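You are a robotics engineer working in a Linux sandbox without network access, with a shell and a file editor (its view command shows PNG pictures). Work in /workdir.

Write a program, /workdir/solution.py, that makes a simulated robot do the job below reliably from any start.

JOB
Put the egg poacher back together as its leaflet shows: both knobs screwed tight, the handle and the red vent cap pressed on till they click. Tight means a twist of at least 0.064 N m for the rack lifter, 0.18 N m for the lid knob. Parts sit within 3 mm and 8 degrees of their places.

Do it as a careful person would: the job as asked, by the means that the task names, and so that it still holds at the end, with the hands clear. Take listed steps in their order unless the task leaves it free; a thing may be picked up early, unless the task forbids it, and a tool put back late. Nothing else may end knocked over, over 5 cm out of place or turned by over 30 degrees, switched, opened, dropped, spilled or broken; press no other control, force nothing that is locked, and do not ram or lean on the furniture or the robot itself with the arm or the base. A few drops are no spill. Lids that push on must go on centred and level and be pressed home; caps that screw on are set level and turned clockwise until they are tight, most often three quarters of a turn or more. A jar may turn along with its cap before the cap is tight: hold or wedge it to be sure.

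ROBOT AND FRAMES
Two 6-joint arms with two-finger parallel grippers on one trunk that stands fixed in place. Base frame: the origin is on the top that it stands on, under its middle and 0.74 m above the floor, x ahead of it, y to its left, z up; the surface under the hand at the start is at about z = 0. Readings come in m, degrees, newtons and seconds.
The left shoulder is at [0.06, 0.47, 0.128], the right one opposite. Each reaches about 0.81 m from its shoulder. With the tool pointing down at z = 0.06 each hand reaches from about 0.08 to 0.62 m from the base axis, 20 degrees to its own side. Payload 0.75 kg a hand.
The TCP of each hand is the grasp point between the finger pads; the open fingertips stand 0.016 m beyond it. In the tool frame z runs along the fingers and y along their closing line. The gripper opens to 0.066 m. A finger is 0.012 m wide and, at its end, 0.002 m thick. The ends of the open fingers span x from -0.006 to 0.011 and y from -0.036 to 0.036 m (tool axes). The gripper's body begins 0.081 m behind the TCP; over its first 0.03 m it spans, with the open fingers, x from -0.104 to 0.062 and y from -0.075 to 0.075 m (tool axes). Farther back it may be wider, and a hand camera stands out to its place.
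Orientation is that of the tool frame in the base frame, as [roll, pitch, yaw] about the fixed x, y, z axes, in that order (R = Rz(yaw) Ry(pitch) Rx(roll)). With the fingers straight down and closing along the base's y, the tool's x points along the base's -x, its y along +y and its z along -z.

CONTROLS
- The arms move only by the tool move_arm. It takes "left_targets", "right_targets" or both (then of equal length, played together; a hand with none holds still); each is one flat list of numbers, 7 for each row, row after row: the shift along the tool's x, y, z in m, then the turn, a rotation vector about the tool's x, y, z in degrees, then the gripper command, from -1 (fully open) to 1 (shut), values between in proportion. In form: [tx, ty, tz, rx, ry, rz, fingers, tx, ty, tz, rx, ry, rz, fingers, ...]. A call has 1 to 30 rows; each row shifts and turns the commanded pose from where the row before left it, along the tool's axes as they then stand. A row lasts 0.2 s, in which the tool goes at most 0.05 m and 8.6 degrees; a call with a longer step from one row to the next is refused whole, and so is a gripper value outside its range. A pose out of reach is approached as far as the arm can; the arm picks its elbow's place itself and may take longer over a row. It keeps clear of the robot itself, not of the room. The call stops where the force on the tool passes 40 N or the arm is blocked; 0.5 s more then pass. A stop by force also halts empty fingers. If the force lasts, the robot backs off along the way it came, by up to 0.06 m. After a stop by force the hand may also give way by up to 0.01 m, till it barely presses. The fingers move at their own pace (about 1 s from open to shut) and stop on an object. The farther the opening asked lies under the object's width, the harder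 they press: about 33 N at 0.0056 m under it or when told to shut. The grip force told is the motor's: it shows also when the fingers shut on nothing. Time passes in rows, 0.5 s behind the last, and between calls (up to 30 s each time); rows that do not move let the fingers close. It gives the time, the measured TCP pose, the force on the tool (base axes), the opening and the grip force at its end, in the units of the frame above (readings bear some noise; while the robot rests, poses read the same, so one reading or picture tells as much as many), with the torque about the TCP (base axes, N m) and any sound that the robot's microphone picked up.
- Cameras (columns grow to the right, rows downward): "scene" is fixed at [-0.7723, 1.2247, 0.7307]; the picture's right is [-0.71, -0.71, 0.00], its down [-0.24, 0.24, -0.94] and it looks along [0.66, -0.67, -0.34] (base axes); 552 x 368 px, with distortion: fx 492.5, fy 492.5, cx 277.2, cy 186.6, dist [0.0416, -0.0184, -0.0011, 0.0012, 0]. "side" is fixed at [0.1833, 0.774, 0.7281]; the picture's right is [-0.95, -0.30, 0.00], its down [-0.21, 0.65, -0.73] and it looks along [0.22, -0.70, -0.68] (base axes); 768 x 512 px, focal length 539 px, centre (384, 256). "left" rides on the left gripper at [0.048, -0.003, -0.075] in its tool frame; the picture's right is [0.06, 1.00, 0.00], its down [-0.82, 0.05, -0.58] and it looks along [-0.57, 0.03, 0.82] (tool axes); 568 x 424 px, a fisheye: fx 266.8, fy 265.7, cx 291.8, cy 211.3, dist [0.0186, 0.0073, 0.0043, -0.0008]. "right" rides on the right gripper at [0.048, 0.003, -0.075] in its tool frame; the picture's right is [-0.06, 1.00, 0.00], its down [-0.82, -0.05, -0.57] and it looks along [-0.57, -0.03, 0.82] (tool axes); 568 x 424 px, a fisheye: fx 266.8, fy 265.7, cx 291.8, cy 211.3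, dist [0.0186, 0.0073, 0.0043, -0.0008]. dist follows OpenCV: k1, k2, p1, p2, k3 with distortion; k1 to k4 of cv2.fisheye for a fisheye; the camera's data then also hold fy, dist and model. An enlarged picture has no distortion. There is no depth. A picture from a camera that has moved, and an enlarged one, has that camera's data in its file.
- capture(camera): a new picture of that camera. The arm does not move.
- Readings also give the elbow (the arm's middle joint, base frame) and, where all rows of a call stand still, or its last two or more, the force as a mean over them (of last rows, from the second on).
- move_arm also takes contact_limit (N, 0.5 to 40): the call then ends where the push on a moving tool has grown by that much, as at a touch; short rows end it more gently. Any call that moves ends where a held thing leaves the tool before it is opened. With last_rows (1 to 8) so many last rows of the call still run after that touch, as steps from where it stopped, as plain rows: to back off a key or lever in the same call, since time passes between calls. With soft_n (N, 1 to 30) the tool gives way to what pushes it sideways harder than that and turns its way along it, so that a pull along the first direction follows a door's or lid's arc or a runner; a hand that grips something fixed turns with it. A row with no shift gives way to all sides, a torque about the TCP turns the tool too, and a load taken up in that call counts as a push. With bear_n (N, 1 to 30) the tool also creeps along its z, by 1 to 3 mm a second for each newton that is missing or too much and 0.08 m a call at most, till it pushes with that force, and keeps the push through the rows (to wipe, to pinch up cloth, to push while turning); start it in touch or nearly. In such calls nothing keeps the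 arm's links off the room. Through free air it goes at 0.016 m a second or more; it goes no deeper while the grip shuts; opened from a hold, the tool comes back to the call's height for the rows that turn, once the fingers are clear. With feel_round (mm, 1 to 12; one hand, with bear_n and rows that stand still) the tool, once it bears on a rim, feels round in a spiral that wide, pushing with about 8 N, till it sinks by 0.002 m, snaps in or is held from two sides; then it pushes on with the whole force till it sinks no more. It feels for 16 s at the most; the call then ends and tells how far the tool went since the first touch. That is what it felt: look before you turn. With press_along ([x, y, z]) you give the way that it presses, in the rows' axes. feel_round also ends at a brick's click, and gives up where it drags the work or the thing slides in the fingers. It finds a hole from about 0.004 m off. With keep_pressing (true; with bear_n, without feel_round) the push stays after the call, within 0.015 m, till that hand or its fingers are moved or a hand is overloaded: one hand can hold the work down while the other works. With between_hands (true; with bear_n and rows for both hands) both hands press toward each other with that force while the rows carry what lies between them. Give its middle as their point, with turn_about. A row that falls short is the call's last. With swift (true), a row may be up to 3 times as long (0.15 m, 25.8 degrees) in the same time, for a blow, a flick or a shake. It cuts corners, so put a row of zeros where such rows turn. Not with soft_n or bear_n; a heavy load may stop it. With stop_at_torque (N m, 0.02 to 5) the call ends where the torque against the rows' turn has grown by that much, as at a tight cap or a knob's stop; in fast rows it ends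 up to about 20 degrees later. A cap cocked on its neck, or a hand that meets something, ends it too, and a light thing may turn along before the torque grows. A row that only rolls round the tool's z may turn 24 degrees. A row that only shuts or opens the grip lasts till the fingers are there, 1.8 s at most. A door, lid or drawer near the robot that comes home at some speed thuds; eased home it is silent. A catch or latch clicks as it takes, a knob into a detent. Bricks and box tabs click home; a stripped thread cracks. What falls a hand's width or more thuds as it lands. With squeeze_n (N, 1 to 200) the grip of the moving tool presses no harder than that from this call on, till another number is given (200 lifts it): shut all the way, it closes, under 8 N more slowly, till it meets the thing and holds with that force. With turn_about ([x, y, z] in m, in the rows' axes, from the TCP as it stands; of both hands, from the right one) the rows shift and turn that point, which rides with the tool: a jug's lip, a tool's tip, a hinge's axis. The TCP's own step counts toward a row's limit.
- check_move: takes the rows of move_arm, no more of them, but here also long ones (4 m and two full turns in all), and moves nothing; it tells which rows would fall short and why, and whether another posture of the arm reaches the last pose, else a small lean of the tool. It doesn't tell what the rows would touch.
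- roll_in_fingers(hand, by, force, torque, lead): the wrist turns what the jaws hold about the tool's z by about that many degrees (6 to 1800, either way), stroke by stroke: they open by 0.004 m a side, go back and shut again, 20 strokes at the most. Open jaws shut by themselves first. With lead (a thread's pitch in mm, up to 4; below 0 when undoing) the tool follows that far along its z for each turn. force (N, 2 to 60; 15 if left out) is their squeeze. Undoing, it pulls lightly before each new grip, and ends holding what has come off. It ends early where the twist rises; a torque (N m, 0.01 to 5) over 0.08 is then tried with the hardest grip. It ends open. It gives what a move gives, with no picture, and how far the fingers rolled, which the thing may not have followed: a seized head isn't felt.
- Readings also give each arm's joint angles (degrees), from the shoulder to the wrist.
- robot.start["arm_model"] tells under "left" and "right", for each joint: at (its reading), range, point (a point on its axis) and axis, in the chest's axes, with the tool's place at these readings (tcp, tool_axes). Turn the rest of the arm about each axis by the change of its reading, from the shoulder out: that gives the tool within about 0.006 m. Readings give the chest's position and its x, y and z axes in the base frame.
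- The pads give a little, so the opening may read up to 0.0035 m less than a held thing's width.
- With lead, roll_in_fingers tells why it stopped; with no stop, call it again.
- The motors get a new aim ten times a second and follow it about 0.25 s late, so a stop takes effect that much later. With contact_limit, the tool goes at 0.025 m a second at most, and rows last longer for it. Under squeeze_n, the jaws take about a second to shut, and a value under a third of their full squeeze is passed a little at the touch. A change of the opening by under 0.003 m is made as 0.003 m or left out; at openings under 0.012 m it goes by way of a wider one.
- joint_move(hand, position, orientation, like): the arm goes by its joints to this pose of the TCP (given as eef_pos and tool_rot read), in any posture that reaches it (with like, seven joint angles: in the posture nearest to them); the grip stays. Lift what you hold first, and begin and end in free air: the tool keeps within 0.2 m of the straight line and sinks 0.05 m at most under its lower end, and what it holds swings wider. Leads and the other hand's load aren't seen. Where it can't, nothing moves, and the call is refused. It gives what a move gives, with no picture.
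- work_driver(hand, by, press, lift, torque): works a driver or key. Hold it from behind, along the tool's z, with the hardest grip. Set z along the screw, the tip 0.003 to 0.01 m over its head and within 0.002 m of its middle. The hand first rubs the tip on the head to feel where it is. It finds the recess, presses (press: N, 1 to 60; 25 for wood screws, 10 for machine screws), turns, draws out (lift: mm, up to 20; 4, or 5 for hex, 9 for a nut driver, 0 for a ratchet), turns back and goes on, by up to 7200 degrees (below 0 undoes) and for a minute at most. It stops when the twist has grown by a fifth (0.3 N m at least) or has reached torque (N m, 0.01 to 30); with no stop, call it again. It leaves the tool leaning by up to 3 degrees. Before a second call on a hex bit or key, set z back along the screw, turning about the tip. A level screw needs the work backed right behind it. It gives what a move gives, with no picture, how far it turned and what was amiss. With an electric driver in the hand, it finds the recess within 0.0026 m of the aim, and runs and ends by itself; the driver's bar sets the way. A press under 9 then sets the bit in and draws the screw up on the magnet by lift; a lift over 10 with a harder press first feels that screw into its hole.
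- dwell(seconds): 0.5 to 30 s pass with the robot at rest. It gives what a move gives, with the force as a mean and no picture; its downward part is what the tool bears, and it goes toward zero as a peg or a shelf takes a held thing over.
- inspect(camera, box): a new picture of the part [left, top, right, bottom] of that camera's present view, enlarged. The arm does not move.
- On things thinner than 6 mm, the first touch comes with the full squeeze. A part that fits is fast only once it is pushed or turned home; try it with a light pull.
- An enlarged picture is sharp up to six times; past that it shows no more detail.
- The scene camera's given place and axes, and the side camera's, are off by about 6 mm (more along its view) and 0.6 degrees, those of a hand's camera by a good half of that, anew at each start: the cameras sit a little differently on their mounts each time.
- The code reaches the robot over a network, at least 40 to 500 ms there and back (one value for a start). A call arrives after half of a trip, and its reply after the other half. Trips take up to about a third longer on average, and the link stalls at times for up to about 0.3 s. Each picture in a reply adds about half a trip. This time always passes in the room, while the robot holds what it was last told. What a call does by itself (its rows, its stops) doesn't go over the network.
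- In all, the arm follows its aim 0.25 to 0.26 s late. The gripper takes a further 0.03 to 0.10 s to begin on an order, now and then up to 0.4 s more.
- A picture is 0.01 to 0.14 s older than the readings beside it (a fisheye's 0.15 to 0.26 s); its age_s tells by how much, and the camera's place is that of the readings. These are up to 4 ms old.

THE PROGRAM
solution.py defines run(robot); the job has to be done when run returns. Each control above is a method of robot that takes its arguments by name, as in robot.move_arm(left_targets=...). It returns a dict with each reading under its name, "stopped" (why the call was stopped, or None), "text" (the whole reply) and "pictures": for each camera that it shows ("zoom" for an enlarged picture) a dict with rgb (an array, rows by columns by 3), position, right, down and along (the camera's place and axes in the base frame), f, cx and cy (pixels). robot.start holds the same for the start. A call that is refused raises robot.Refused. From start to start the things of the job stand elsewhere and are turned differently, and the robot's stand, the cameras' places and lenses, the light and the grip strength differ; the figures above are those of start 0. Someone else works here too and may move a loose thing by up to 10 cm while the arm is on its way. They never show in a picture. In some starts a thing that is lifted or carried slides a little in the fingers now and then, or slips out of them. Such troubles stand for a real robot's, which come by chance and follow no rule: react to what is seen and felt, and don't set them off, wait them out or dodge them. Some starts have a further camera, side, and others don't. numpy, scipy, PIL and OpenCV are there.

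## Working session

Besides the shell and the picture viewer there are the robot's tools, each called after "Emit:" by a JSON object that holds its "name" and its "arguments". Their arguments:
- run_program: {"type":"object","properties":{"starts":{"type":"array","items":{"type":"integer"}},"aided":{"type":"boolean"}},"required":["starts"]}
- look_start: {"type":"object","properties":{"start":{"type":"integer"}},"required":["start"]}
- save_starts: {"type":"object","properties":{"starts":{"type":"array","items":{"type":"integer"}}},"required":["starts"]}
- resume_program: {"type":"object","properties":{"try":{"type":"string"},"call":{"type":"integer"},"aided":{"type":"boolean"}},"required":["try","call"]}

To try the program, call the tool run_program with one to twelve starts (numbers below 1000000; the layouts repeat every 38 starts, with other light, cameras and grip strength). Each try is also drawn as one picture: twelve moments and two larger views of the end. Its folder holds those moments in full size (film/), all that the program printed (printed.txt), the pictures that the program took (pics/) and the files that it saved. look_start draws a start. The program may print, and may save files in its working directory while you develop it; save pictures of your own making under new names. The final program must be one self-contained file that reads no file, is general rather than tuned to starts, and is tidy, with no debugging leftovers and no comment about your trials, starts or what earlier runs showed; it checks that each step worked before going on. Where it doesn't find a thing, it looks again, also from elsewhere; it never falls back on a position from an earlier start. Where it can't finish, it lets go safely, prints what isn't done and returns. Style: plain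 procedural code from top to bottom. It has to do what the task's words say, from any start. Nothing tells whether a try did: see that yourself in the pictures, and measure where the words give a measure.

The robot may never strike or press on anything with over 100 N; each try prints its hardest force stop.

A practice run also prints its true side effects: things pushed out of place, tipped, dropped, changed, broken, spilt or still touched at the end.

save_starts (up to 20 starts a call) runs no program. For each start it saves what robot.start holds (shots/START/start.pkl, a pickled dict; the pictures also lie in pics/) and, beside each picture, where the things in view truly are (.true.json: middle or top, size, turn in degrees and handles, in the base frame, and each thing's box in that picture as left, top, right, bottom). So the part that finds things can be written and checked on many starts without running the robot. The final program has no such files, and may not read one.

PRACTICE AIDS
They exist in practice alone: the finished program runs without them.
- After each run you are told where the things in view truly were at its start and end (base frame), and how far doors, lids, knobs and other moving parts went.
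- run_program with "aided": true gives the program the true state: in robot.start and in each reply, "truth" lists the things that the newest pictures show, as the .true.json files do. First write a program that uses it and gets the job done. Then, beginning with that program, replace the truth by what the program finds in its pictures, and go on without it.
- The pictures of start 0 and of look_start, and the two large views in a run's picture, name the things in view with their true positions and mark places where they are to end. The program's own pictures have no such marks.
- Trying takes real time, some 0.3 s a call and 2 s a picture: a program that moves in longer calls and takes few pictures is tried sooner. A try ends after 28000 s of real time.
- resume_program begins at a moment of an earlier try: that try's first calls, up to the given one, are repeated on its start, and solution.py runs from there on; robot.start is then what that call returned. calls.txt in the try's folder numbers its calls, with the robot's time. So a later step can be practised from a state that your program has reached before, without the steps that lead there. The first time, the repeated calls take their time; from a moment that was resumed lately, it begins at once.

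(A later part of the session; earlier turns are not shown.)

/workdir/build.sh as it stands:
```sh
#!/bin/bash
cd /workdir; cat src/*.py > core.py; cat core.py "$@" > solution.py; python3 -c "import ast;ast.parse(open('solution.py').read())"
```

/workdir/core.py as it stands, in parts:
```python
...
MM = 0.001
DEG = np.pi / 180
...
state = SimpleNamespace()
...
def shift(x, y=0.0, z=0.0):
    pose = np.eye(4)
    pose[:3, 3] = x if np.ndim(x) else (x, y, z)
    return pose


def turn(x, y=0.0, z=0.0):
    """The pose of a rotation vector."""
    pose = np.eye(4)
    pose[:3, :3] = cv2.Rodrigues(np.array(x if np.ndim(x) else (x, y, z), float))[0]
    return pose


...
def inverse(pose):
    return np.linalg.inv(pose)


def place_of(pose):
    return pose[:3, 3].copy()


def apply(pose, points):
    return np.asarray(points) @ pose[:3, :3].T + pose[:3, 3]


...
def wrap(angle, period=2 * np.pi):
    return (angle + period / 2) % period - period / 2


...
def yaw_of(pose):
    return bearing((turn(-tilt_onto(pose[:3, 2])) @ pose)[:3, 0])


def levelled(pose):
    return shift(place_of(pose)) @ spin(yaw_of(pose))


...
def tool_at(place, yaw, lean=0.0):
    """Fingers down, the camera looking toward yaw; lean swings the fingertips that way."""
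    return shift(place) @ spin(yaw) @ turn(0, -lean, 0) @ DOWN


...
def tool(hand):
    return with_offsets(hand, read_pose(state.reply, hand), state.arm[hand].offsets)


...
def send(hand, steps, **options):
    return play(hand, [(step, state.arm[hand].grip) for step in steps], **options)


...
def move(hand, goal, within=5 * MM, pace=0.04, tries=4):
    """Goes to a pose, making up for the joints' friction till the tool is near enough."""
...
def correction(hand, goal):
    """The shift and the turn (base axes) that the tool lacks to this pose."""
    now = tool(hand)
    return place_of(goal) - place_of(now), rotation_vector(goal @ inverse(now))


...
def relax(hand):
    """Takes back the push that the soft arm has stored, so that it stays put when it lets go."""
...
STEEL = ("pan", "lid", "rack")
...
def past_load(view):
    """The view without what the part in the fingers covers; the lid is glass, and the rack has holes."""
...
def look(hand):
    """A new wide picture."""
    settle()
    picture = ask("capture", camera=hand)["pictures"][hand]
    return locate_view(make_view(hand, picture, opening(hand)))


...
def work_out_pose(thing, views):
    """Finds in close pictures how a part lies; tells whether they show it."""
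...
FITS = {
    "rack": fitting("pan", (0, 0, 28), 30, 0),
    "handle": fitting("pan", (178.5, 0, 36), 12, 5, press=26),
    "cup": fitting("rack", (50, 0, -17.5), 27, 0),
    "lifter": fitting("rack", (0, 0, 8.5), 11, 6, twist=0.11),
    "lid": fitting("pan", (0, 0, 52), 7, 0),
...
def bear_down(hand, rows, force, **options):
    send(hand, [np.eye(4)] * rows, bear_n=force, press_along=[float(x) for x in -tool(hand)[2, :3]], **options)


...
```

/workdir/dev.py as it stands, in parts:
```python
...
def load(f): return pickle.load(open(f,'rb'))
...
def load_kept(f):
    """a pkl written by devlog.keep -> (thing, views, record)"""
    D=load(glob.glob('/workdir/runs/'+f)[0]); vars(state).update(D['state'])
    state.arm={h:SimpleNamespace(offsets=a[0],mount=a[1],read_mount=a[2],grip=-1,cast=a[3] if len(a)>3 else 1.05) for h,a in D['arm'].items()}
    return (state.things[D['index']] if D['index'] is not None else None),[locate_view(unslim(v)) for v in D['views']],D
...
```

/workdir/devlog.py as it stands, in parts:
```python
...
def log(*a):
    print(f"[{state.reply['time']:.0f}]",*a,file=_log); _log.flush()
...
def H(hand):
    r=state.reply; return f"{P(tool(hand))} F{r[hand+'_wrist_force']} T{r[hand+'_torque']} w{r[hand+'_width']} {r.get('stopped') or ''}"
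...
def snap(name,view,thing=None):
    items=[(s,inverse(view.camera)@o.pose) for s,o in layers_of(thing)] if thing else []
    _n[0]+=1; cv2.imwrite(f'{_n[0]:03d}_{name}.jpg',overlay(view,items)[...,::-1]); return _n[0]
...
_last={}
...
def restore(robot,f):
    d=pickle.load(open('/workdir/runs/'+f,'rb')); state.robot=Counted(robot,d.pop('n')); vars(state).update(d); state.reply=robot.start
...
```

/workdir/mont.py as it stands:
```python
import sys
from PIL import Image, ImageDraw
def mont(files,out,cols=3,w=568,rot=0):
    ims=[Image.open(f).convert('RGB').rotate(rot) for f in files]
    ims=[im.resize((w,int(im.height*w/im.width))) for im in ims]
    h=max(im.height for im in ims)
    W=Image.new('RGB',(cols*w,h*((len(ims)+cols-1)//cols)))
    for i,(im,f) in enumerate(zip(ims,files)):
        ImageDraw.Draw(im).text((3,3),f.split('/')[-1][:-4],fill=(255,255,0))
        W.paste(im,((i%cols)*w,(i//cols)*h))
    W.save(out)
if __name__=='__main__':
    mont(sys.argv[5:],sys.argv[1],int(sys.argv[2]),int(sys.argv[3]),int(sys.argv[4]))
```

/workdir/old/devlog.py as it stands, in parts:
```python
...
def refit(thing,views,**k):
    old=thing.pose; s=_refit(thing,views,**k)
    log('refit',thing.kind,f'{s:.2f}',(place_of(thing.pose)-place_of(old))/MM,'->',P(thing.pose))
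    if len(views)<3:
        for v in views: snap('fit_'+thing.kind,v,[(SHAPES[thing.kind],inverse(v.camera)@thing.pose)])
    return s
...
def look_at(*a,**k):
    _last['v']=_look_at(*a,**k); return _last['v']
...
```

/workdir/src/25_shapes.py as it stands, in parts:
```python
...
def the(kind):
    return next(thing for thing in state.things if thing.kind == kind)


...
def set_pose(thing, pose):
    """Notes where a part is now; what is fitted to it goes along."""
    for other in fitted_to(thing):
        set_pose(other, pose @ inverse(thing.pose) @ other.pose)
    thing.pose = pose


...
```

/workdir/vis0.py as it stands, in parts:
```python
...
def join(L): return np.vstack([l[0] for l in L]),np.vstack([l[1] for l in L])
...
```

View /workdir/tmp/a.png

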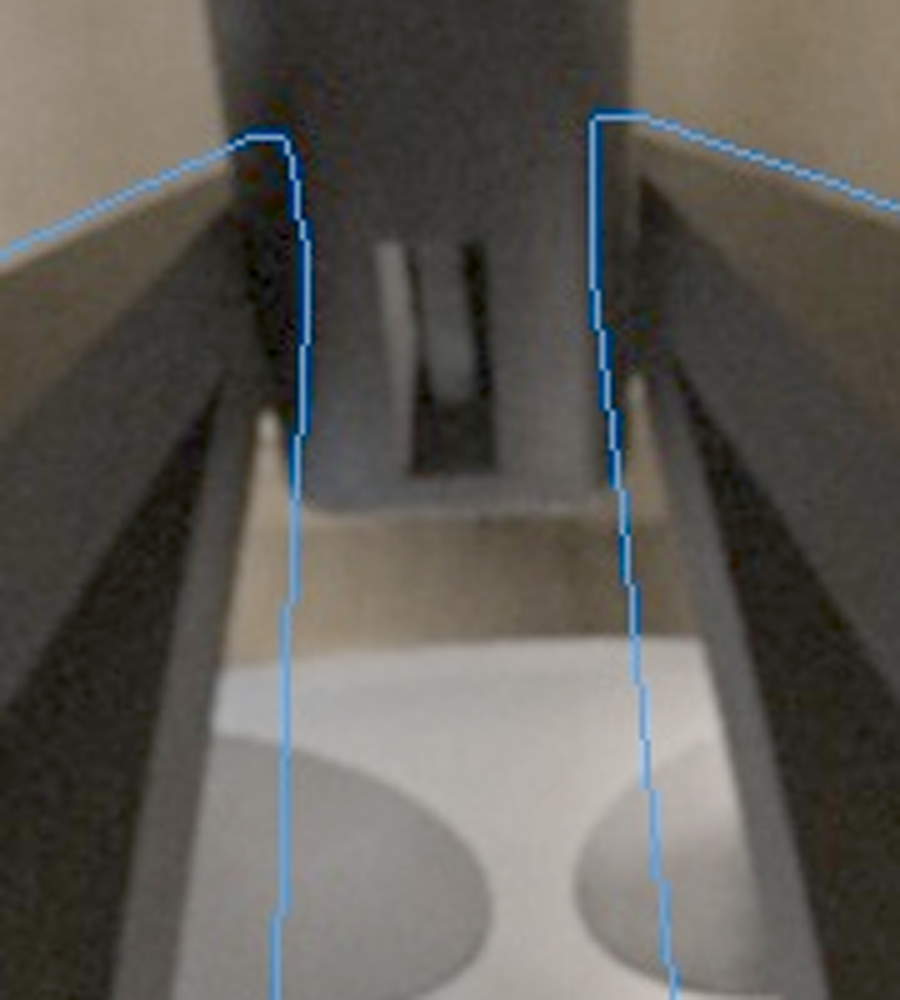

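```bash
cd /workdir
cat > tmp/e20.py <<'EOF'

def tr(tag):
    v=look('right'); T=_last['truth']
    log(tag,H('right'),state.heard)
    for t in T:
        if t['name'].split()[-1] in('handle','pan'): log('     ',t['name'],t['centre'],t['yaw'],t['tilt'],t['foot_top_z'])
    snap(tag,look_at('right',apply(tool('right'),[0.0035,0,0.004]),0.03))
def run(robot):
    restore(robot,'028_start14/cp_2.pkl'); state.arm['right'].grip=1; state.heard=''
    tr('before')
    for f in (10,18,26,30):
        bear_down('right',10,f); tr(f'press{f}')
        if 'snap' in state.heard: return
    relax('right'); tr('relaxed')
    bear_down('right',10,26); tr('again')
    if 'snap' in state.heard: return
    relax('right'); bear_down('right',2,26,feel_round=2); tr('felt')
EOF
./build.sh devlog.py tmp/e20.py
```

```text
(no output)
```

Emit:
{"name": "resume_program", "arguments": {"try": "028_start14", "call": 299, "aided": true}}

```text
start 14: the program ran to its end; ended at 403 s after 36 calls; force stops 0; side effects: po pan is still touched; po handle is still touched; picture: runs/029_start14/film.png
truly, at the start (base frame, m): poacher pan middle [0.405, -0.001, 0.041], turned -90.0 degrees; poacher rack middle [0.275, -0.25, 0.022], turned -90.0 degrees; poaching cup middle [0.156, 0.319, 0.028], turned -65.0 degrees; poaching cup middle [0.235, 0.213, 0.034], turned -125.0 degrees; poaching cup middle [0.122, 0.087, 0.022], turned 65.0 degrees; poaching cup middle [0.235, 0.009, 0.034], turned -100.0 degrees; poacher lid middle [0.425, 0.336, 0.032], turned 179.0 degrees; finger guard middle [0.088, -0.043, 0.004], turned -65.0 degrees; rack lifter middle [0.199, -0.131, 0.024], turned -171.0 degrees; lid knob middle [0.41, -0.182, 0.027], turned 108.0 degrees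; vent cap middle [0.282, 0.468, 0.008], turned -31.0 degrees; poacher handle middle [0.47, -0.339, 0.021], turned -74.0 degrees; poacher board middle [0.35, 0.015, 0.006], turned -90.0 degrees; grease filter leaflet middle [0.644, -0.205, 0.133], turned -90.0 degrees; egg poacher leaflet middle [0.644, 0.235, 0.133], turned -90.0 degrees
truly, at the end (base frame, m): poacher pan middle [0.378, -0.038, 0.042], turned -88.0 degrees; poacher rack middle [0.377, -0.022, 0.051], turned -88.0 degrees; poaching cup middle [0.155, 0.319, 0.028], turned -65.0 degrees; poaching cup middle [0.235, 0.213, 0.034], turned -125.0 degrees; poaching cup middle [0.122, 0.087, 0.022], turned 65.0 degrees; poaching cup middle [0.235, 0.009, 0.034], turned -100.0 degrees; poacher lid middle [0.425, 0.336, 0.032], turned 180.0 degrees; finger guard middle [0.088, -0.043, 0.004], turned -65.0 degrees; rack lifter middle [0.199, -0.131, 0.024], turned -171.0 degrees; lid knob middle [0.462, -0.182, 0.027], turned 107.0 degrees; vent cap middle [0.282, 0.468, 0.008], turned -31.0 degrees; poacher handle middle [0.381, -0.201, 0.056], turned -90.0 degrees; poacher board middle [0.35, 0.015, 0.006], turned -90.0 degrees; grease filter leaflet middle [0.644, -0.205, 0.133], turned -90.0 degrees; egg poacher leaflet middle [0.644, 0.235, 0.133], turned -90.0 degrees
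```

```bash
cd /workdir && cut -c1-220 runs/029_start14/log.txt; python3 mont.py tmp/a.png 4 390 0 runs/029_start14/00*.jpg
```

```text
[371] before [ 371.5 -138.3   70.6] tilt[ 0.5 -0.3] yaw89.6v F[3.3, 4.2, 4.5] T[-0.19, 0.2, 0.01] w0.0231  
[371]       poacher pan [0.38, -0.038, 0.041] -90.0 0 [0.012, 0.07]
[371]       poacher handle [0.379, -0.202, 0.062] -91.0 1 [0.052, 0.071]
[376] press10 [ 371.8 -137.8   66.3] tilt[ 0.8 -0.6] yaw89.7v F[2.4, 2.5, 12.0] T[-0.37, 0.27, 0.01] w0.0231  
[376]       poacher pan [0.38, -0.038, 0.041] -90.0 0 [0.012, 0.07]
[376]       poacher handle [0.379, -0.201, 0.058] -91.0 0 [0.049, 0.067]
[381] press18 [ 372.  -137.6   65.1] tilt[ 1.  -0.9] yaw89.7v F[-0.5, -0.9, 19.6] T[-0.55, 0.63, 0.09] w0.0231  
[381]       poacher pan [0.38, -0.038, 0.041] -90.0 0 [0.012, 0.07]
[381]       poacher handle [0.379, -0.201, 0.057] -91.0 0 [0.047, 0.066]
[386] press26 [ 373.3 -137.5   64.6] tilt[ 1.5 -1.5] yaw90.2v F[-0.4, -2.1, 28.7] T[-0.63, 0.78, 0.2] w0.0231  
[386]       poacher pan [0.378, -0.038, 0.042] -88.0 1 [0.011, 0.073]
[386]       poacher handle [0.381, -0.201, 0.056] -90.0 1 [0.046, 0.066]
[391] press30 [ 373.9 -137.2   64.6] tilt[ 1.8 -1.8] yaw90.3v F[-1.2, -2.1, 31.8] T[-0.59, 0.76, 0.28] w0.0231  
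[391]       poacher pan [0.378, -0.037, 0.043] -88.0 1 [0.011, 0.074]
[391]       poacher handle [0.382, -0.201, 0.056] -90.0 2 [0.045, 0.066]
   call 139 {} | heard: snap
[396] relaxed [ 371.8 -138.4   65.5] tilt[ 0.9 -0.8] yaw89.2v F[-5.9, -5.8, 1.7] T[0.28, -0.14, -0.13] w0.0231  snap
[396]       poacher pan [0.379, -0.039, 0.041] -90.0 0 [0.012, 0.07]
[396]       poacher handle [0.378, -0.201, 0.057] -92.0 0 [0.048, 0.066]
[401] again [ 372.8 -137.5   64.9] tilt[ 1.4 -1.3] yaw90.5v F[-2.3, -4.0, 26.6] T[-0.72, 1.01, 0.32] w0.0231  snap
[401]       poacher pan [0.378, -0.038, 0.042] -88.0 1 [0.011, 0.073]
[401]       poacher handle [0.381, -0.201, 0.056] -90.0 1 [0.046, 0.066]
```

View /workdir/tmp/a.png

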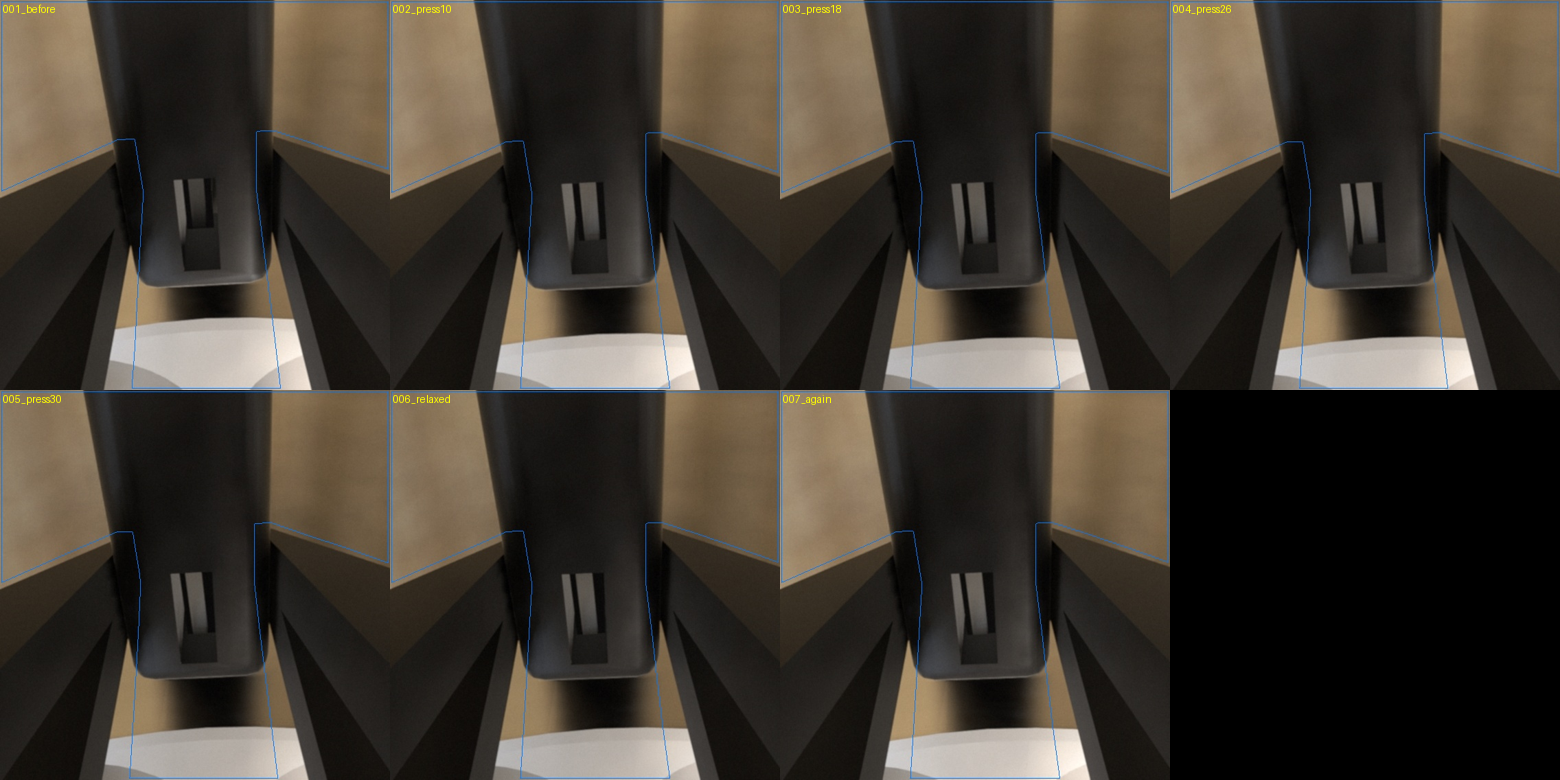

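```bash
cd /workdir && cat > tmp/e20.py <<'EOF'

def tr(tag):
    v=look('right'); T=_last['truth']
    log(tag,H('right'),state.heard,[(t['name'][8:],t['centre'],t['yaw'],t['tilt']) for t in T if t['name'].split()[-1] in('handle','pan')])
def run(robot):
    restore(robot,'028_start14/cp_2.pkl'); state.arm['right'].grip=1; state.heard=''
    goal=tool_at(place_of(tool('right')),89.7*DEG)
    bear_down('right',10,22); tr('press22')
    for k in range(4):
        if 'snap' in state.heard: return
        rotate=tool('right')[:3,:3].T@correction('right',goal)[1]
        send('right',[turn(rotate/5)]*5,bear_n=22,press_along=[float(x) for x in -tool('right')[2,:3]]); tr(f'level{k}')
EOF
./build.sh devlog.py tmp/e20.py
```

```text
(no output)
```

Emit:
{"name": "resume_program", "arguments": {"try": "028_start14", "call": 299, "aided": true}}

```text
start 14: the program ran to its end; ended at 382 s after 12 calls; force stops 0; side effects: po pan is still touched; po handle is still touched; picture: runs/030_start14/film.png
truly, at the start (base frame, m): poacher pan middle [0.405, -0.001, 0.041], turned -90.0 degrees; poacher rack middle [0.275, -0.25, 0.022], turned -90.0 degrees; poaching cup middle [0.156, 0.319, 0.028], turned -65.0 degrees; poaching cup middle [0.235, 0.213, 0.034], turned -125.0 degrees; poaching cup middle [0.122, 0.087, 0.022], turned 65.0 degrees; poaching cup middle [0.235, 0.009, 0.034], turned -100.0 degrees; poacher lid middle [0.425, 0.336, 0.032], turned 179.0 degrees; finger guard middle [0.088, -0.043, 0.004], turned -65.0 degrees; rack lifter middle [0.199, -0.131, 0.024], turned -171.0 degrees; lid knob middle [0.41, -0.182, 0.027], turned 108.0 degrees; vent cap middle [0.282, 0.468, 0.008], turned -31.0 degrees; poacher handle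 middle [0.47, -0.339, 0.021], turned -74.0 degrees; poacher board middle [0.35, 0.015, 0.006], turned -90.0 degrees; grease filter leaflet middle [0.644, -0.205, 0.133], turned -90.0 degrees; egg poacher leaflet middle [0.644, 0.235, 0.133], turned -90.0 degrees
truly, at the end (base frame, m): poacher pan middle [0.379, -0.037, 0.041], turned -89.0 degrees; poacher rack middle [0.378, -0.022, 0.05], turned -89.0 degrees; poaching cup middle [0.155, 0.319, 0.028], turned -65.0 degrees; poaching cup middle [0.235, 0.213, 0.034], turned -125.0 degrees; poaching cup middle [0.122, 0.087, 0.022], turned 65.0 degrees; poaching cup middle [0.235, 0.009, 0.034], turned -100.0 degrees; poacher lid middle [0.425, 0.336, 0.032], turned 180.0 degrees; finger guard middle [0.088, -0.043, 0.004], turned -65.0 degrees; rack lifter middle [0.199, -0.131, 0.024], turned -171.0 degrees; lid knob middle [0.462, -0.182, 0.027], turned 107.0 degrees; vent cap middle [0.282, 0.468, 0.008], turned -31.0 degrees; poacher handle middle [0.381, -0.2, 0.057], turned -90.0 degrees; poacher board middle [0.35, 0.015, 0.006], turned -90.0 degrees; grease filter leaflet middle [0.644, -0.205, 0.133], turned -90.0 degrees; egg poacher leaflet middle [0.644, 0.235, 0.133], turned -90.0 degrees
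```

```bash
cd /workdir && cut -c1-260 runs/030_start14/log.txt
```

```text
[374] press22 [ 372.8 -137.6   65.3] tilt[ 1.2 -1.2] yaw89.8v F[-0.7, -1.0, 24.1] T[-0.58, 0.68, 0.08] w0.0231   [('pan', [0.379, -0.038, 0.041], -89.0, 0), ('handle', [0.38, -0.201, 0.056], -91.0, 1)]
[376] level0 [ 373.1 -137.3   65.2] tilt[ 0.8 -0.7] yaw89.9v F[-12.7, -14.2, 21.8] T[-0.1, 0.05, 0.08] w0.0231   [('pan', [0.379, -0.038, 0.041], -89.0, 0), ('handle', [0.381, -0.201, 0.057], -90.0, 0)]
[379] level1 [ 373.5 -136.7   65. ] tilt[ 0.5 -0.4] yaw89.9v F[-13.9, -14.1, 25.0] T[0.11, -0.1, 0.06] w0.0231   [('pan', [0.378, -0.037, 0.041], -89.0, 0), ('handle', [0.381, -0.2, 0.057], -90.0, 0)]
   call 123 {'bear_n': 22} | heard: snap
[382] level2 [ 373.8 -136.4   64.9] tilt[ 0.1 -0. ] yaw89.9v F[-15.4, -16.9, 27.1] T[0.12, -0.21, 0.14] w0.0231  snap [('pan', [0.379, -0.037, 0.041], -89.0, 0), ('handle', [0.381, -0.2, 0.057], -90.0, 0)]
```

```bash
cd /workdir
cat >> devlog.py <<'EOF'

def restore_kept(robot,cp,f,grips={}):
    restore(robot,cp); vars(state).update(pickle.load(open('/workdir/runs/'+f,'rb'))['state'])
    for h,g in grips.items(): state.arm[h].grip=g
EOF
cat > tmp/e21.py <<'EOF'

def run(robot):
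    restore_kept(robot,'028_start14/cp_2.pkl','028_start14/038_fit_pan.pkl',{'right':1})
    hand='right'; base=the('pan'); seat=FITS['handle'].seat; p0=base.pose
    goal=lambda above: shift(0,0,above)@levelled(p0)@seat@inverse(state.in_hand)
    for x,y,z in ((.05,0,.042),(.065,0,.042),(.08,0,.042),(-.04,.04,.05),(-.04,-.04,.05),(-.02,.05,.042)):
        move(hand,shift(goal(0)[:3,:3]@[x,y,0])@goal(z))
        set_pose(base,p0)
        view=look_at(hand,apply(goal(0),state.grasp.on_tool),0.08)
        refit(base,[past_load(view)],side=3*MM,height=1.5*MM,yaw=2*DEG); log(x,y,z,'tongue',apply(base.pose,[.118,0,.048])/MM)
EOF
./build.sh devlog.py tmp/e21.py
```

```text
(no output)
```

Emit:
{"name": "resume_program", "arguments": {"try": "028_start14", "call": 282, "aided": true}}

```text
start 14: the program ran to its end; ended at 372 s after 21 calls; force stops 0; side effects: po handle is still touched; picture: runs/031_start14/film.png
truly, at the start (base frame, m): poacher pan middle [0.405, -0.001, 0.041], turned -90.0 degrees; poacher rack middle [0.275, -0.25, 0.022], turned -90.0 degrees; poaching cup middle [0.156, 0.319, 0.028], turned -65.0 degrees; poaching cup middle [0.235, 0.213, 0.034], turned -125.0 degrees; poaching cup middle [0.122, 0.087, 0.022], turned 65.0 degrees; poaching cup middle [0.235, 0.009, 0.034], turned -100.0 degrees; poacher lid middle [0.425, 0.336, 0.032], turned 179.0 degrees; finger guard middle [0.088, -0.043, 0.004], turned -65.0 degrees; rack lifter middle [0.199, -0.131, 0.024], turned -171.0 degrees; lid knob middle [0.41, -0.182, 0.027], turned 108.0 degrees; vent cap middle [0.282, 0.468, 0.008], turned -31.0 degrees; poacher handle middle [0.47, -0.339, 0.021], turned -74.0 degrees; poacher board middle [0.35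, 0.015, 0.006], turned -90.0 degrees; grease filter leaflet middle [0.644, -0.205, 0.133], turned -90.0 degrees; egg poacher leaflet middle [0.644, 0.235, 0.133], turned -90.0 degrees
truly, at the end (base frame, m): poacher pan middle [0.379, -0.038, 0.041], turned -91.0 degrees; poacher rack middle [0.379, -0.023, 0.05], turned -91.0 degrees; poaching cup middle [0.155, 0.319, 0.028], turned -65.0 degrees; poaching cup middle [0.235, 0.213, 0.034], turned -125.0 degrees; poaching cup middle [0.122, 0.087, 0.022], turned 65.0 degrees; poaching cup middle [0.235, 0.009, 0.034], turned -100.0 degrees; poacher lid middle [0.425, 0.336, 0.032], turned 180.0 degrees; finger guard middle [0.088, -0.043, 0.004], turned -65.0 degrees; rack lifter middle [0.199, -0.131, 0.024], turned -171.0 degrees; lid knob middle [0.462, -0.182, 0.027], turned 107.0 degrees; vent cap middle [0.282, 0.468, 0.008], turned -31.0 degrees; poacher handle middle [0.326, -0.183, 0.1], turned -91.0 degrees; poacher board middle [0.35, 0.015, 0.006], turned -90.0 degrees; grease filter leaflet middle [0.644, -0.205, 0.133], turned -90.0 degrees; egg poacher leaflet middle [0.644, 0.235, 0.133], turned -90.0 degrees
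```

```bash
cd /workdir && cut -c1-260 runs/031_start14/log.txt;  python3 mont.py tmp/a.png 3 520 0 runs/031_start14/00*.jpg
```

```text
[358] #1 refit pan 0.56 [-0.2  0.7 -0.1] -> [371.2 -22.   12.7] tilt[-0.1 -0.2] yaw-90.1
[358] 0.05 0 0.042 tongue [ 370.9 -139.9   60.9]
[360] #2 refit pan 0.77 [-0.2  1.1 -0.6] -> [371.2 -21.6  12.2] tilt[-0.1 -0.2] yaw-90.1
[360] 0.065 0 0.042 tongue [ 370.9 -139.5   60.4]
[362] #3 refit pan 0.63 [ 1.4  3.2 -1.4] -> [372.8 -19.5  11.3] tilt[ 0.1 -0.4] yaw-90.7
[362] 0.08 0 0.042 tongue [ 370.9 -137.6   59.2]
[366] #4 refit pan 0.77 [ 0.2  1.1 -0.7] -> [371.6 -21.7  12. ] tilt[ 0.1 -0.2] yaw-90.4
[366] -0.04 0.04 0.05 tongue [ 370.6 -139.7   59.9]
[368] #5 refit pan 0.77 [-0.5  1.8 -1.4] -> [370.9 -21.   11.4] tilt[ 0.  -0.2] yaw-90.2
[368] -0.04 -0.04 0.05 tongue [ 370.3 -139.    59.4]
[372] #6 refit pan 0.68 [ 0.8  1.1 -1.2] -> [372.2 -21.6  11.5] tilt[ 0.  -0.2] yaw-90.5
[372] -0.02 0.05 0.042 tongue [ 371.  -139.6   59.4]
```

View /workdir/tmp/a.png

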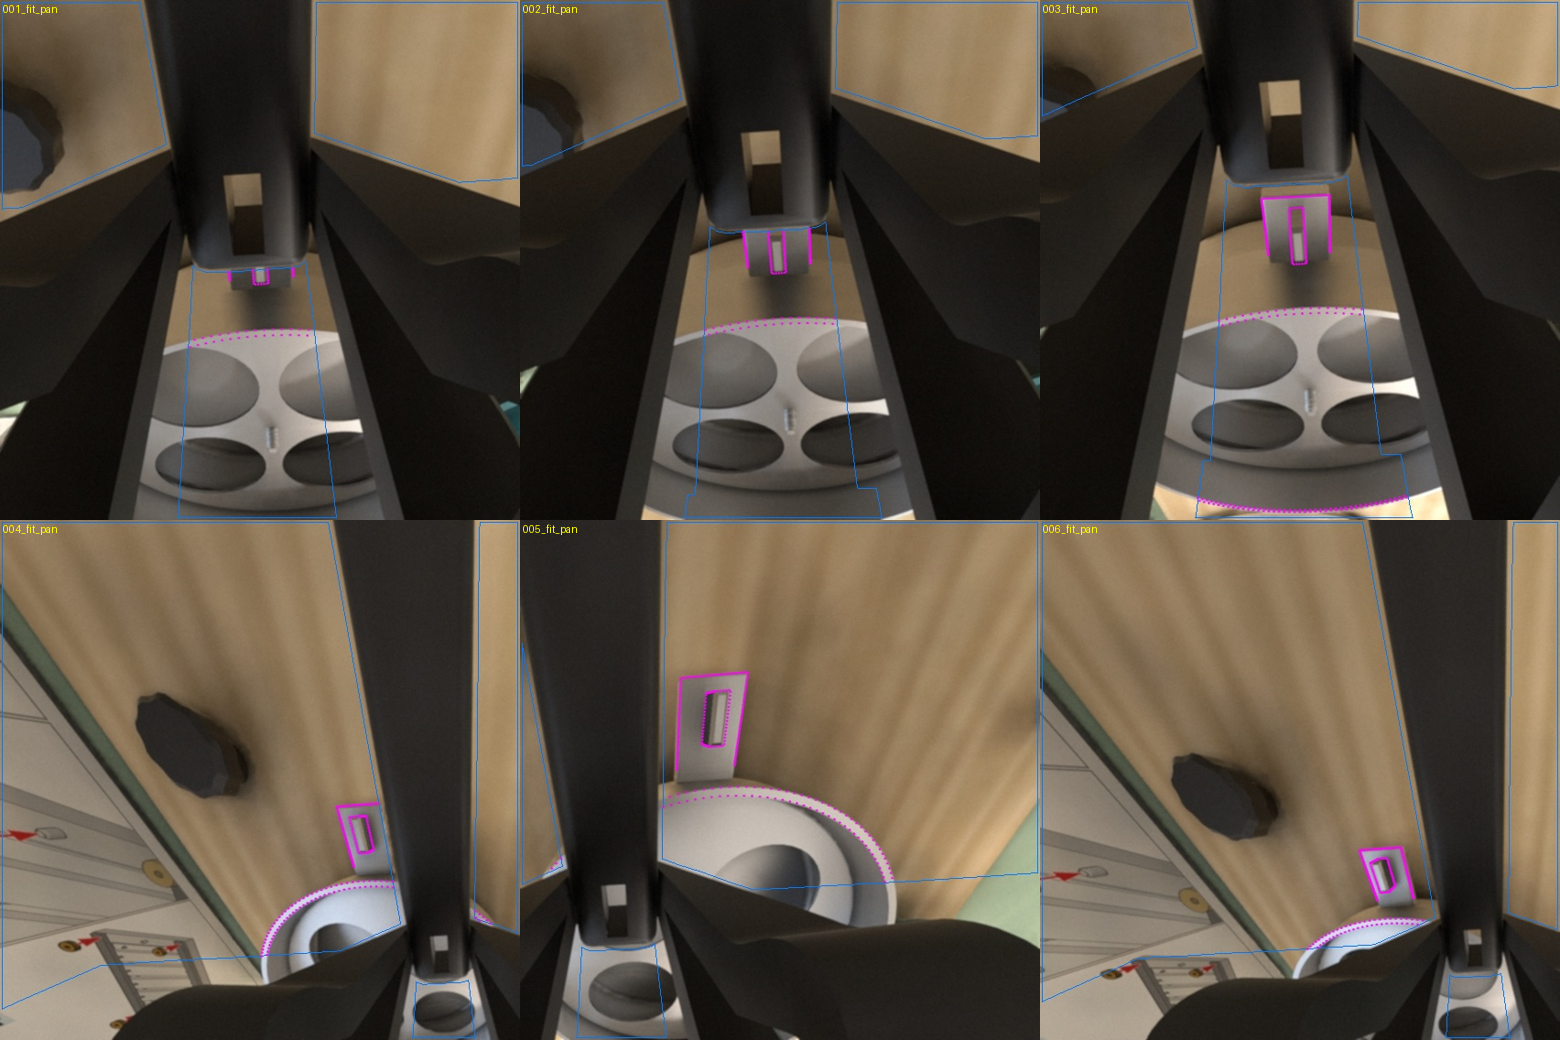

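```bash
cd /workdir && for r in 14 0 21 22 6 18; do echo == $r; grep "exam rack\|exam pan\|exam lid\|stroke True\|STEP [48]" runs/028_start$r/log.txt | sed -n '/STEP 4/,$p' | cut -c1-170; done; grep -h "truly, at the end" -r runs/028_start14/* 2>/dev/null | head -3; ls runs/028_start14 | grep -v "jpg\|pkl"
```

```text
== 14
[765] === STEP 4 the rack lifter
[948]   stroke True from [367.8 -23.5  74.4] 64 [369.5 -23.4  73.3] tilt[ 0.7 -0.5] yaw-10.4v F[4.2, 6.4, 1.9] T[-0.22, 0.27, -0.03] w0.0342 
[961]   stroke True from [368.  -22.4  75.4] -23 [369.5 -20.2  72.9] tilt[ 1.4 -0.7] yaw76.4v F[-10.0, -13.5, -4.4] T[0.24, -0.26, -0.04] w0.0342 
[974] #99 exam rack True 0.78 key 0.41 [1.4 2.6 0.5] -> [370.6 -20.9  41. ] tilt[ 0. -0.] yaw86.5 true[ 7 -1  0] t0
[988] #101 exam pan True 0.81 key 0.54 [-0.1  5.2  0.7] -> [371.7 -21.8  13.3] tilt[-0.1 -0.1] yaw-89.6 true[  7 -17  -1] t0
[998] #103 exam lid True 0.76 key 0.77 [1.2 0.2 0.6] -> [417.4 338.1  12.7] tilt[-0.1  0. ] yaw-179.9 true[ 8 -2 -1] t0
[1182] === STEP 8 the lid knob
[1301]   stroke True from [373.2 -22.6 123.7] -11 [373.7 -22.  124.6] tilt[ 0.5 -0.4] yaw64.2v F[2.5, 2.3, 2.0] T[-0.27, 0.26, 0.03] w0.0502 
[1311]   stroke True from [372.8 -22.6 118.4] -27 [372.9 -21.6 118.3] tilt[ 1.4 -0.6] yaw80.6v F[-5.7, -8.7, -3.5] T[0.23, -0.25, -0.03] w0.0502 
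[1322] #138 exam lid True 0.73 key 0.59 [-0.2  0.2  0.4] -> [374.4 -22.   64.1] tilt[ 0.1 -0.2] yaw-88.6 true[8 0 0] t0
== 0
[630] === STEP 4 the rack lifter
[789]   stroke True from [375.  -31.6  75.9] 81 [377.2 -30.4  75.1] tilt[ 0.6 -0.8] yaw-26.4v F[-3.8, -4.4, -0.4] T[0.12, -0.02, -0.01] w0.0345 
[798]   stroke True from [374.5 -32.1  73.6] -27 [376.3 -31.9  73.6] tilt[ 1.  -0.9] yaw81.6v F[-2.8, -3.8, -2.1] T[0.16, -0.03, -0.01] w0.0343 
[810] #79 exam rack True 0.68 key 0.46 [-0.4  2.2  0.2] -> [374.8 -30.3  42.1] tilt[ 0.  -0.1] yaw172.2 true[ 2  0 -2] t0
[846]   stroke True from [376.8 -29.3  76.8] -27 [376.4 -28.3  73.4] tilt[ 1.  -0.7] yaw82.3v F[-0.2, -0.5, 0.5] T[-0.1, -0.04, 0.0] w0.0342 
[857] #82 exam rack True 0.65 key 0.42 [ 0.3  1.6 -0.2] -> [375.1 -28.7  41.9] tilt[ 0. -0.] yaw-178.5 true[ 2  1 -1] t0
[871] #84 exam pan True 0.79 key 0.32 [-4.9 -0.5 -0.3] -> [374.9 -30.   13.5] tilt[-0.  -0.1] yaw-86.3 true[  3 -16  -1] t0
[881] #86 exam lid True 0.78 key 0.8 [0.4 0.3 1.3] -> [406.1 220.   13. ] tilt[-0.1  0.1] yaw-89.3 true[ 1  0 -1] t0
[1061] === STEP 8 the lid knob
[1190]   stroke True from [379.3 -32.  121.8] 12 [380.8 -31.  121.2] tilt[ 0.9 -1.1] yaw42.6v F[-5.3, -8.6, -3.1] T[0.22, -0.08, 0.01] w0.0503 
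[1200]   stroke True from [379.1 -31.9 122.4] -29 [380.3 -31.1 122.4] tilt[ 1.1 -0.9] yaw83.3v F[-4.9, -9.1, -3.2] T[0.25, -0.13, 0.02] w0.0503 
[1213] #121 exam lid True 0.72 key 0.63 [0.6 1.3 0.9] -> [379.9 -30.7  65.4] tilt[0.2 0.7] yaw-108.4 true[ 0  1 -1] t0
[1243]   stroke True from [379.2 -31.  124.9] -27 [379.4 -29.8 124.5] tilt[ 2.3 -1.5] yaw82.2v F[5.9, 8.7, 3.8] T[-0.25, 0.11, -0.05] w0.0495 
[1255] #124 exam lid True 0.69 key 0.6 [-0.6  0.4 -0.1] -> [379.3 -30.3  65.3] tilt[0.2 0.4] yaw-89.5 true[ 1  1 -1] t0
== 21
[527] === STEP 4 the rack lifter
[697]   stroke True from [362.7 -17.5  75.3] 79 [365.4 -16.   74. ] tilt[ 0.7 -0.6] yaw-23.7v F[-2.4, -1.2, -1.8] T[0.15, -0.2, -0.05] w0.0343 
[709]   stroke True from [363.  -16.9  76.7] -10 [364.9 -13.   75. ] tilt[ 2.2 -1.5] yaw65.1v F[3.5, 4.0, -0.1] T[-0.03, -0.05, 0.0] w0.0339 
[721] #73 exam rack True 0.54 key 0.38 [2.1 3.6 1.4] -> [365.5 -12.8  42. ] tilt[ 0. -0.] yaw87.3 true[ 3 -3 -2] t0
[753]   stroke True from [365.9 -12.8  76.3] -28 [366.2 -11.7  74.9] tilt[ 1.4 -0.4] yaw83.5v F[2.8, 3.8, 0.8] T[-0.09, -0.06, 0.01] w0.0335 
[765] #76 exam rack True 0.57 key 0.54 [ 1.4  1.5 -0.2] -> [366.9 -11.4  41.8] tilt[-0.1 -0. ] yaw-179.1 true[ 3 -4 -1] t0
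[777] #78 exam pan False  key None [0. 0. 0.] -> [373.1 -22.9  13.3] tilt[-0.1  0. ] yaw-89.0 true[ -3 -10  -1] t0
[802] #83 exam pan True 0.71 key 0.85 [ 1.1 -1.5  0.3] -> [367.  -14.7  12.9] tilt[-0.1 -0.1] yaw-88.5 true[  3 -18  -1] t0
[812] #85 exam lid True 0.64 key 0.65 [ 1.7  0.3 -1.6] -> [410.9 361.3  10.3] tilt[-0. -0.] yaw178.4 true[ 3 -4  2] t0
[997] === STEP 8 the lid knob
[1118]   stroke True from [364.  -17.4 124.8] 27 [366.4 -15.4 123.6] tilt[ 1.6 -1.3] yaw28.4v F[2.8, 4.4, 1.9] T[-0.16, 0.01, -0.02] w0.0499 
[1128]   stroke True from [364.4 -17.1 121.3] -27 [364.9 -14.9 120.9] tilt[ 1.7 -0.9] yaw82.4v F[2.4, 4.6, 1.3] T[-0.15, 0.02, -0.02] w0.0503 
[1140] #120 exam lid True 0.86 key 0.59 [1.2 1.8 1.3] -> [366.2 -14.1  64.8] tilt[-0. -0.] yaw-128.9 true[ 3 -3 -1] t0
[1172]   stroke True from [364.8 -15.6 115.4] -18 [365.8 -14.3 115.1] tilt[ 2.1 -1.3] yaw73.3v F[-3.2, -4.7, -2.4] T[0.01, -0.08, -0.04] w0.0503 
[1183] #123 exam lid True 0.77 key 0.56 [0.6 0.6 0.2] -> [366.8 -13.5  65. ] tilt[0.1 0. ] yaw-86.8 true[ 3 -1 -1] t0
== 22
[790] === STEP 4 the rack lifter
[984]   stroke True from [368.  -21.5  72.7] 79 [371.1 -19.7  71. ] tilt[ 0.7 -0.9] yaw-21.3v F[6.9, 12.2, 2.2] T[-0.28, 0.23, -0.05] w0.0345 
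[996]   stroke True from [367.8 -19.8  75.5] -27 [369.2 -20.1  74.4] tilt[ 1.  -0.7] yaw84.4v F[-5.2, -7.4, -2.8] T[0.24, -0.14, -0.03] w0.0343 
[1009] #102 exam rack True 0.71 key 0.42 [-0.1  1.5  0.1] -> [368.1 -19.4  41.6] tilt[-0.  -0.1] yaw76.5 true[ 7  2 -1] t0
[1045]   stroke True from [368.6 -18.3  76.8] -26 [370.5 -15.8  77.2] tilt[ 1.4 -1. ] yaw83.1v F[-0.6, -2.5, -2.4] T[0.31, -0.12, -0.04] w0.0343 
[1058] #105 exam rack True 0.68 key 0.59 [1.3 3.1 0.8] -> [369.4 -16.4  42.4] tilt[ 0. -0.] yaw179.0 true[ 7  2 -2] t0
[1073] #107 exam pan True 0.65 key 0.57 [-1.5  3.6 -0.1] -> [370.9 -20.1  13.3] tilt[ 0.  -0.2] yaw-90.1 true[  6 -12  -1] t0
[1083] #109 exam lid True 0.65 key 0.72 [0.4 0.2 0.8] -> [406.4 247.3  13. ] tilt[0. 0.] yaw-90.7 true[ 4  3 -1] t0
[1373] === STEP 8 the lid knob
[1506]   stroke True from [368.  -17.9 124.1] 31 [373.3 -17.6 126.4] tilt[ 1.3 -1.5] yaw26.3v F[-9.9, -14.6, -6.2] T[0.26, -0.12, 0.04] w0.05 
[1520]   stroke True from [370.  -18.6 123.6] -26 [370.4 -18.3 126.4] tilt[ 1.  -0.5] yaw83.8v F[-10.3, -14.0, -7.1] T[0.27, -0.08, -0.03] w0.0503 
[1532] #151 exam lid True 0.76 key 0.65 [-0.2 -2.   1. ] -> [369.5 -19.3  65.2] tilt[-0.2 -0. ] yaw-130.2 true[ 7  2 -1] t0
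[1568]   stroke True from [368.8 -19.5 120.4] -18 [370.3 -18.6 123.8] tilt[ 1.4 -0.9] yaw75.6v F[-9.8, -14.7, -5.5] T[0.21, -0.19, -0.01] w0.0503 
[1581] #154 exam lid True 0.83 key 0.71 [ 0.5  1.5 -0.3] -> [370.  -17.8  64.9] tilt[-0.1  0. ] yaw-90.3 true[ 6  2 -1] t0
== 6
[649] === STEP 4 the rack lifter
[837]   stroke True from [376.3 -30.7  75.7] 84 [376.2 -30.2  74.1] tilt[ 0.7 -0.6] yaw-30.9v F[5.9, 7.6, 1.6] T[-0.18, 0.23, -0.02] w0.0335 
[846]   stroke True from [374.9 -32.2  76.3] -21 [377.1 -29.3  77. ] tilt[ 1.7 -1.5] yaw74.3v F[5.7, 7.3, 2.3] T[-0.15, 0.17, 0.03] w0.0343 
[858] #78 exam rack True 0.64 key 0.39 [ 2.7  3.5 -0. ] -> [378.1 -27.8  41.3] tilt[-0. -0.] yaw171.3 true[ 3  0 -1] t0
[889]   stroke True from [376.7 -27.4  76. ] -24 [377.2 -27.   76.1] tilt[ 0.8 -0.6] yaw78.0v F[-7.5, -11.9, -2.8] T[0.26, -0.19, -0.03] w0.0343 
[901] #81 exam rack True 0.77 key 0.5 [0.5 1.7 0.3] -> [378.7 -26.1  41.6] tilt[ 0. -0.] yaw-92.9 true[ 2  0 -1] t0
[914] #83 exam pan True 0.83 key 0.82 [ 0.  -0.2  0.9] -> [377.6 -26.6  13.3] tilt[ 0.1 -0.2] yaw-92.1 true[  2 -17  -1] t0
[926] #85 exam lid True 0.65 key 0.74 [0.3 0.3 0.6] -> [409.1 253.9  13. ] tilt[ 0.1 -0.1] yaw-89.8 true[ 4 -2 -1] t0
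[1114] === STEP 8 the lid knob
[1242]   stroke True from [378.4 -27.8 122.6] -2 [379.6 -26.9 121.8] tilt[ 1.  -1.2] yaw55.8v F[-9.4, -13.3, -5.5] T[0.26, -0.12, -0.05] w0.0502 
[1250]   stroke True from [377.3 -29.1 121.9] -27 [378.4 -28.9 122.3] tilt[ 1.4 -1.7] yaw80.9v F[-2.6, -2.8, -1.8] T[0.28, -0.1, 0.01] w0.0501 
[1262] #120 exam lid True 0.83 key 0.69 [0.2 1.9 0.7] -> [378.6 -25.8  64.5] tilt[-0.1 -0.2] yaw-93.4 true[ 3 -1  0] t0
== 18
[576] === STEP 4 the rack lifter
[765]   stroke True from [369.  -29.7  74.8] 84 [370.9 -29.4  73.8] tilt[ 0.6 -0.5] yaw-26.9v F[-1.8, -3.2, -0.2] T[0.05, 0.03, -0.02] w0.0343 
[779]   stroke True from [369.  -29.7  73. ] -22 [369.9 -27.4  72.2] tilt[ 1.4 -0.8] yaw79.7v F[-4.8, -6.4, -1.9] T[0.1, -0.17, 0.0] w0.034 
[790] #73 exam rack True 0.77 key 0.63 [0.2 3.  0.4] -> [369.7 -26.6  41.6] tilt[-0.  -0.1] yaw89.1 true[ 2  7 -1] t0
[804] #75 exam pan True 0.81 key 0.81 [-4.7  0.1  0. ] -> [370.2 -28.   13.2] tilt[-0.1 -0.1] yaw-89.4 true[ 1 -9 -1] t0
[815] #77 exam lid True 0.75 key 0.74 [0.9 0.2 1.1] -> [413.1 243.2  13.4] tilt[-0.2  0. ] yaw-90.6 true[-3  7 -1] t0
[969] #91 exam pan True 0.92 key 0.78 [-3.5  3.5  1.1] -> [365.2 -22.8  13.7] tilt[-0.1  0.1] yaw-88.8 true[ 2 -9 -2] t0
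[982] #93 exam lid True 0.71 key 0.74 [-1.7  0.3 -8.6] -> [319.3 209.5  13.4] tilt[-0.   0.1] yaw-88.9 true[-2  5 -1] t0
[1177] === STEP 8 the lid knob
[1311]   stroke True from [363.2 -25.6 123.5] 9 [364.4 -23.  122.9] tilt[ 1.5 -1.3] yaw49.6v F[-3.6, -4.9, -2.2] T[0.08, 0.02, 0.01] w0.0503 
[1320]   stroke True from [362.9 -25.  123.9] -29 [364.  -22.7 123.5] tilt[ 1.8 -1.3] yaw87.6v F[-6.4, -10.0, -3.3] T[0.22, -0.09, -0.05] w0.0503 
[1332] #128 exam lid True 0.85 key 0.76 [0.8 2.  0.3] -> [364.5 -22.2  64.8] tilt[0.  0.1] yaw-0.2 true[ 1  7 -1] t0
[1376]   stroke True from [365.2 -20.7 121.4] -27 [365.1 -18.  121.3] tilt[ 2. -1.] yaw85.6v F[-7.7, -10.4, -3.6] T[0.18, -0.21, -0.08] w0.0503 
[1388] #131 exam lid True 0.81 key 0.68 [ 1.5  0.6 -0.2] -> [366.  -21.6  64.6] tilt[0.  0.1] yaw-89.2 true[ 1  7 -1] t0
calls.txt
film
film.png
log.txt
pics
printed.txt
solution.py
```

```bash
cd /workdir && ./build.sh devlog.py && cat > tmp/yaws.py <<'EOF'
from dev import *
import core
for run in sorted(glob.glob('runs/028_*')):
    out=[]
    for f in sorted(sum([glob.glob(f'{run}/*_exam_{k}.pkl') for k in STEEL],[])):
        th,V,D=load_kept(f[5:]); ok=work_out_pose(th,V)
        t=[t for t in D['truth'] if t['name'].endswith(th.kind)]
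        if not t: continue
        e=wrap(yaw_of(th.pose)-t[0]['yaw']*DEG,np.pi/2)/DEG
        out.append(f"{f.split('/')[-1][:3]}{th.kind[0]}{'H' if th.kind=='pan' and the('handle').base else ''}{V[0].hand[0]} {e:+.1f}" if ok else f.split('/')[-1][:3]+'FAIL')
    print(run,' | '.join(out))
EOF
./py tmp/yaws.py; python3 mont.py tmp/a.png 4 390 0 runs/028_start0/08[34]_exam_pan.jpg runs/028_start21/07[78]_exam_pan.jpg runs/028_start14/{100,101}_exam_pan.jpg runs/028_start14/09[89]_exam_rack.jpg
```

```text
runs/028_start0 002pr -0.4 | 004rr -0.2 | 013pr -0.4 | 016pr +0.3 | 025rr -0.5 | 040pHr +0.2 | 079rr -0.8 | 082rr -0.5 | 084pHl +1.7 | 086ll -0.3 | 121lr -0.0 | 124lr +0.6
runs/028_start14 002pr +0.4 | 004rr +0.4 | 013pr +0.5 | 021pr +0.7 | 027pr +0.7 | 042pr -1.8 | 051rr +0.6 | 099rr +0.5 | 101pHl -0.6 | 103ll +0.1 | 138lr +0.2
runs/028_start18 002pr -0.6 | 004rr -0.6 | 013pr -0.5 | 016pr -1.0 | 025rr -0.2 | 073rr +0.1 | 075pHl -0.4 | 077ll -0.6 | 091pHr -0.8 | 093ll +0.1 | 128lr -0.3 | 131lr -0.3
runs/028_start21 002pr +0.6 | 004rr +0.2 | 013pr +0.6 | 016pr +1.0 | 025rr +1.0 | 073rr +1.3 | 076rr +1.9 | 078FAIL | 083pHl +0.5 | 085ll -0.6 | 120lr -0.2 | 123lr +1.3
runs/028_start22 002pr -0.5 | 004rr -0.8 | 008pr -0.5 | 010rr -0.8 | 015pr -0.6 | 017FAIL | 022rr -0.7 | 031pr -0.5 | 034pr -0.6 | 043rr -1.0 | 076pHr -0.3 | 102rr +0.5 | 105rr -1.0 | 107pHl -1.1 | 109ll -0.7 | 151lr -2.1 | 154lr -0.4
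runs/028_start6 002pr +0.2 | 004rr +0.9 | 013pr +0.2 | 021pr +0.4 | 030rr +0.6 | 078rr +2.3 | 081rr +1.1 | 083pHl +0.9 | 085ll +0.2 | 120lr -0.3
```

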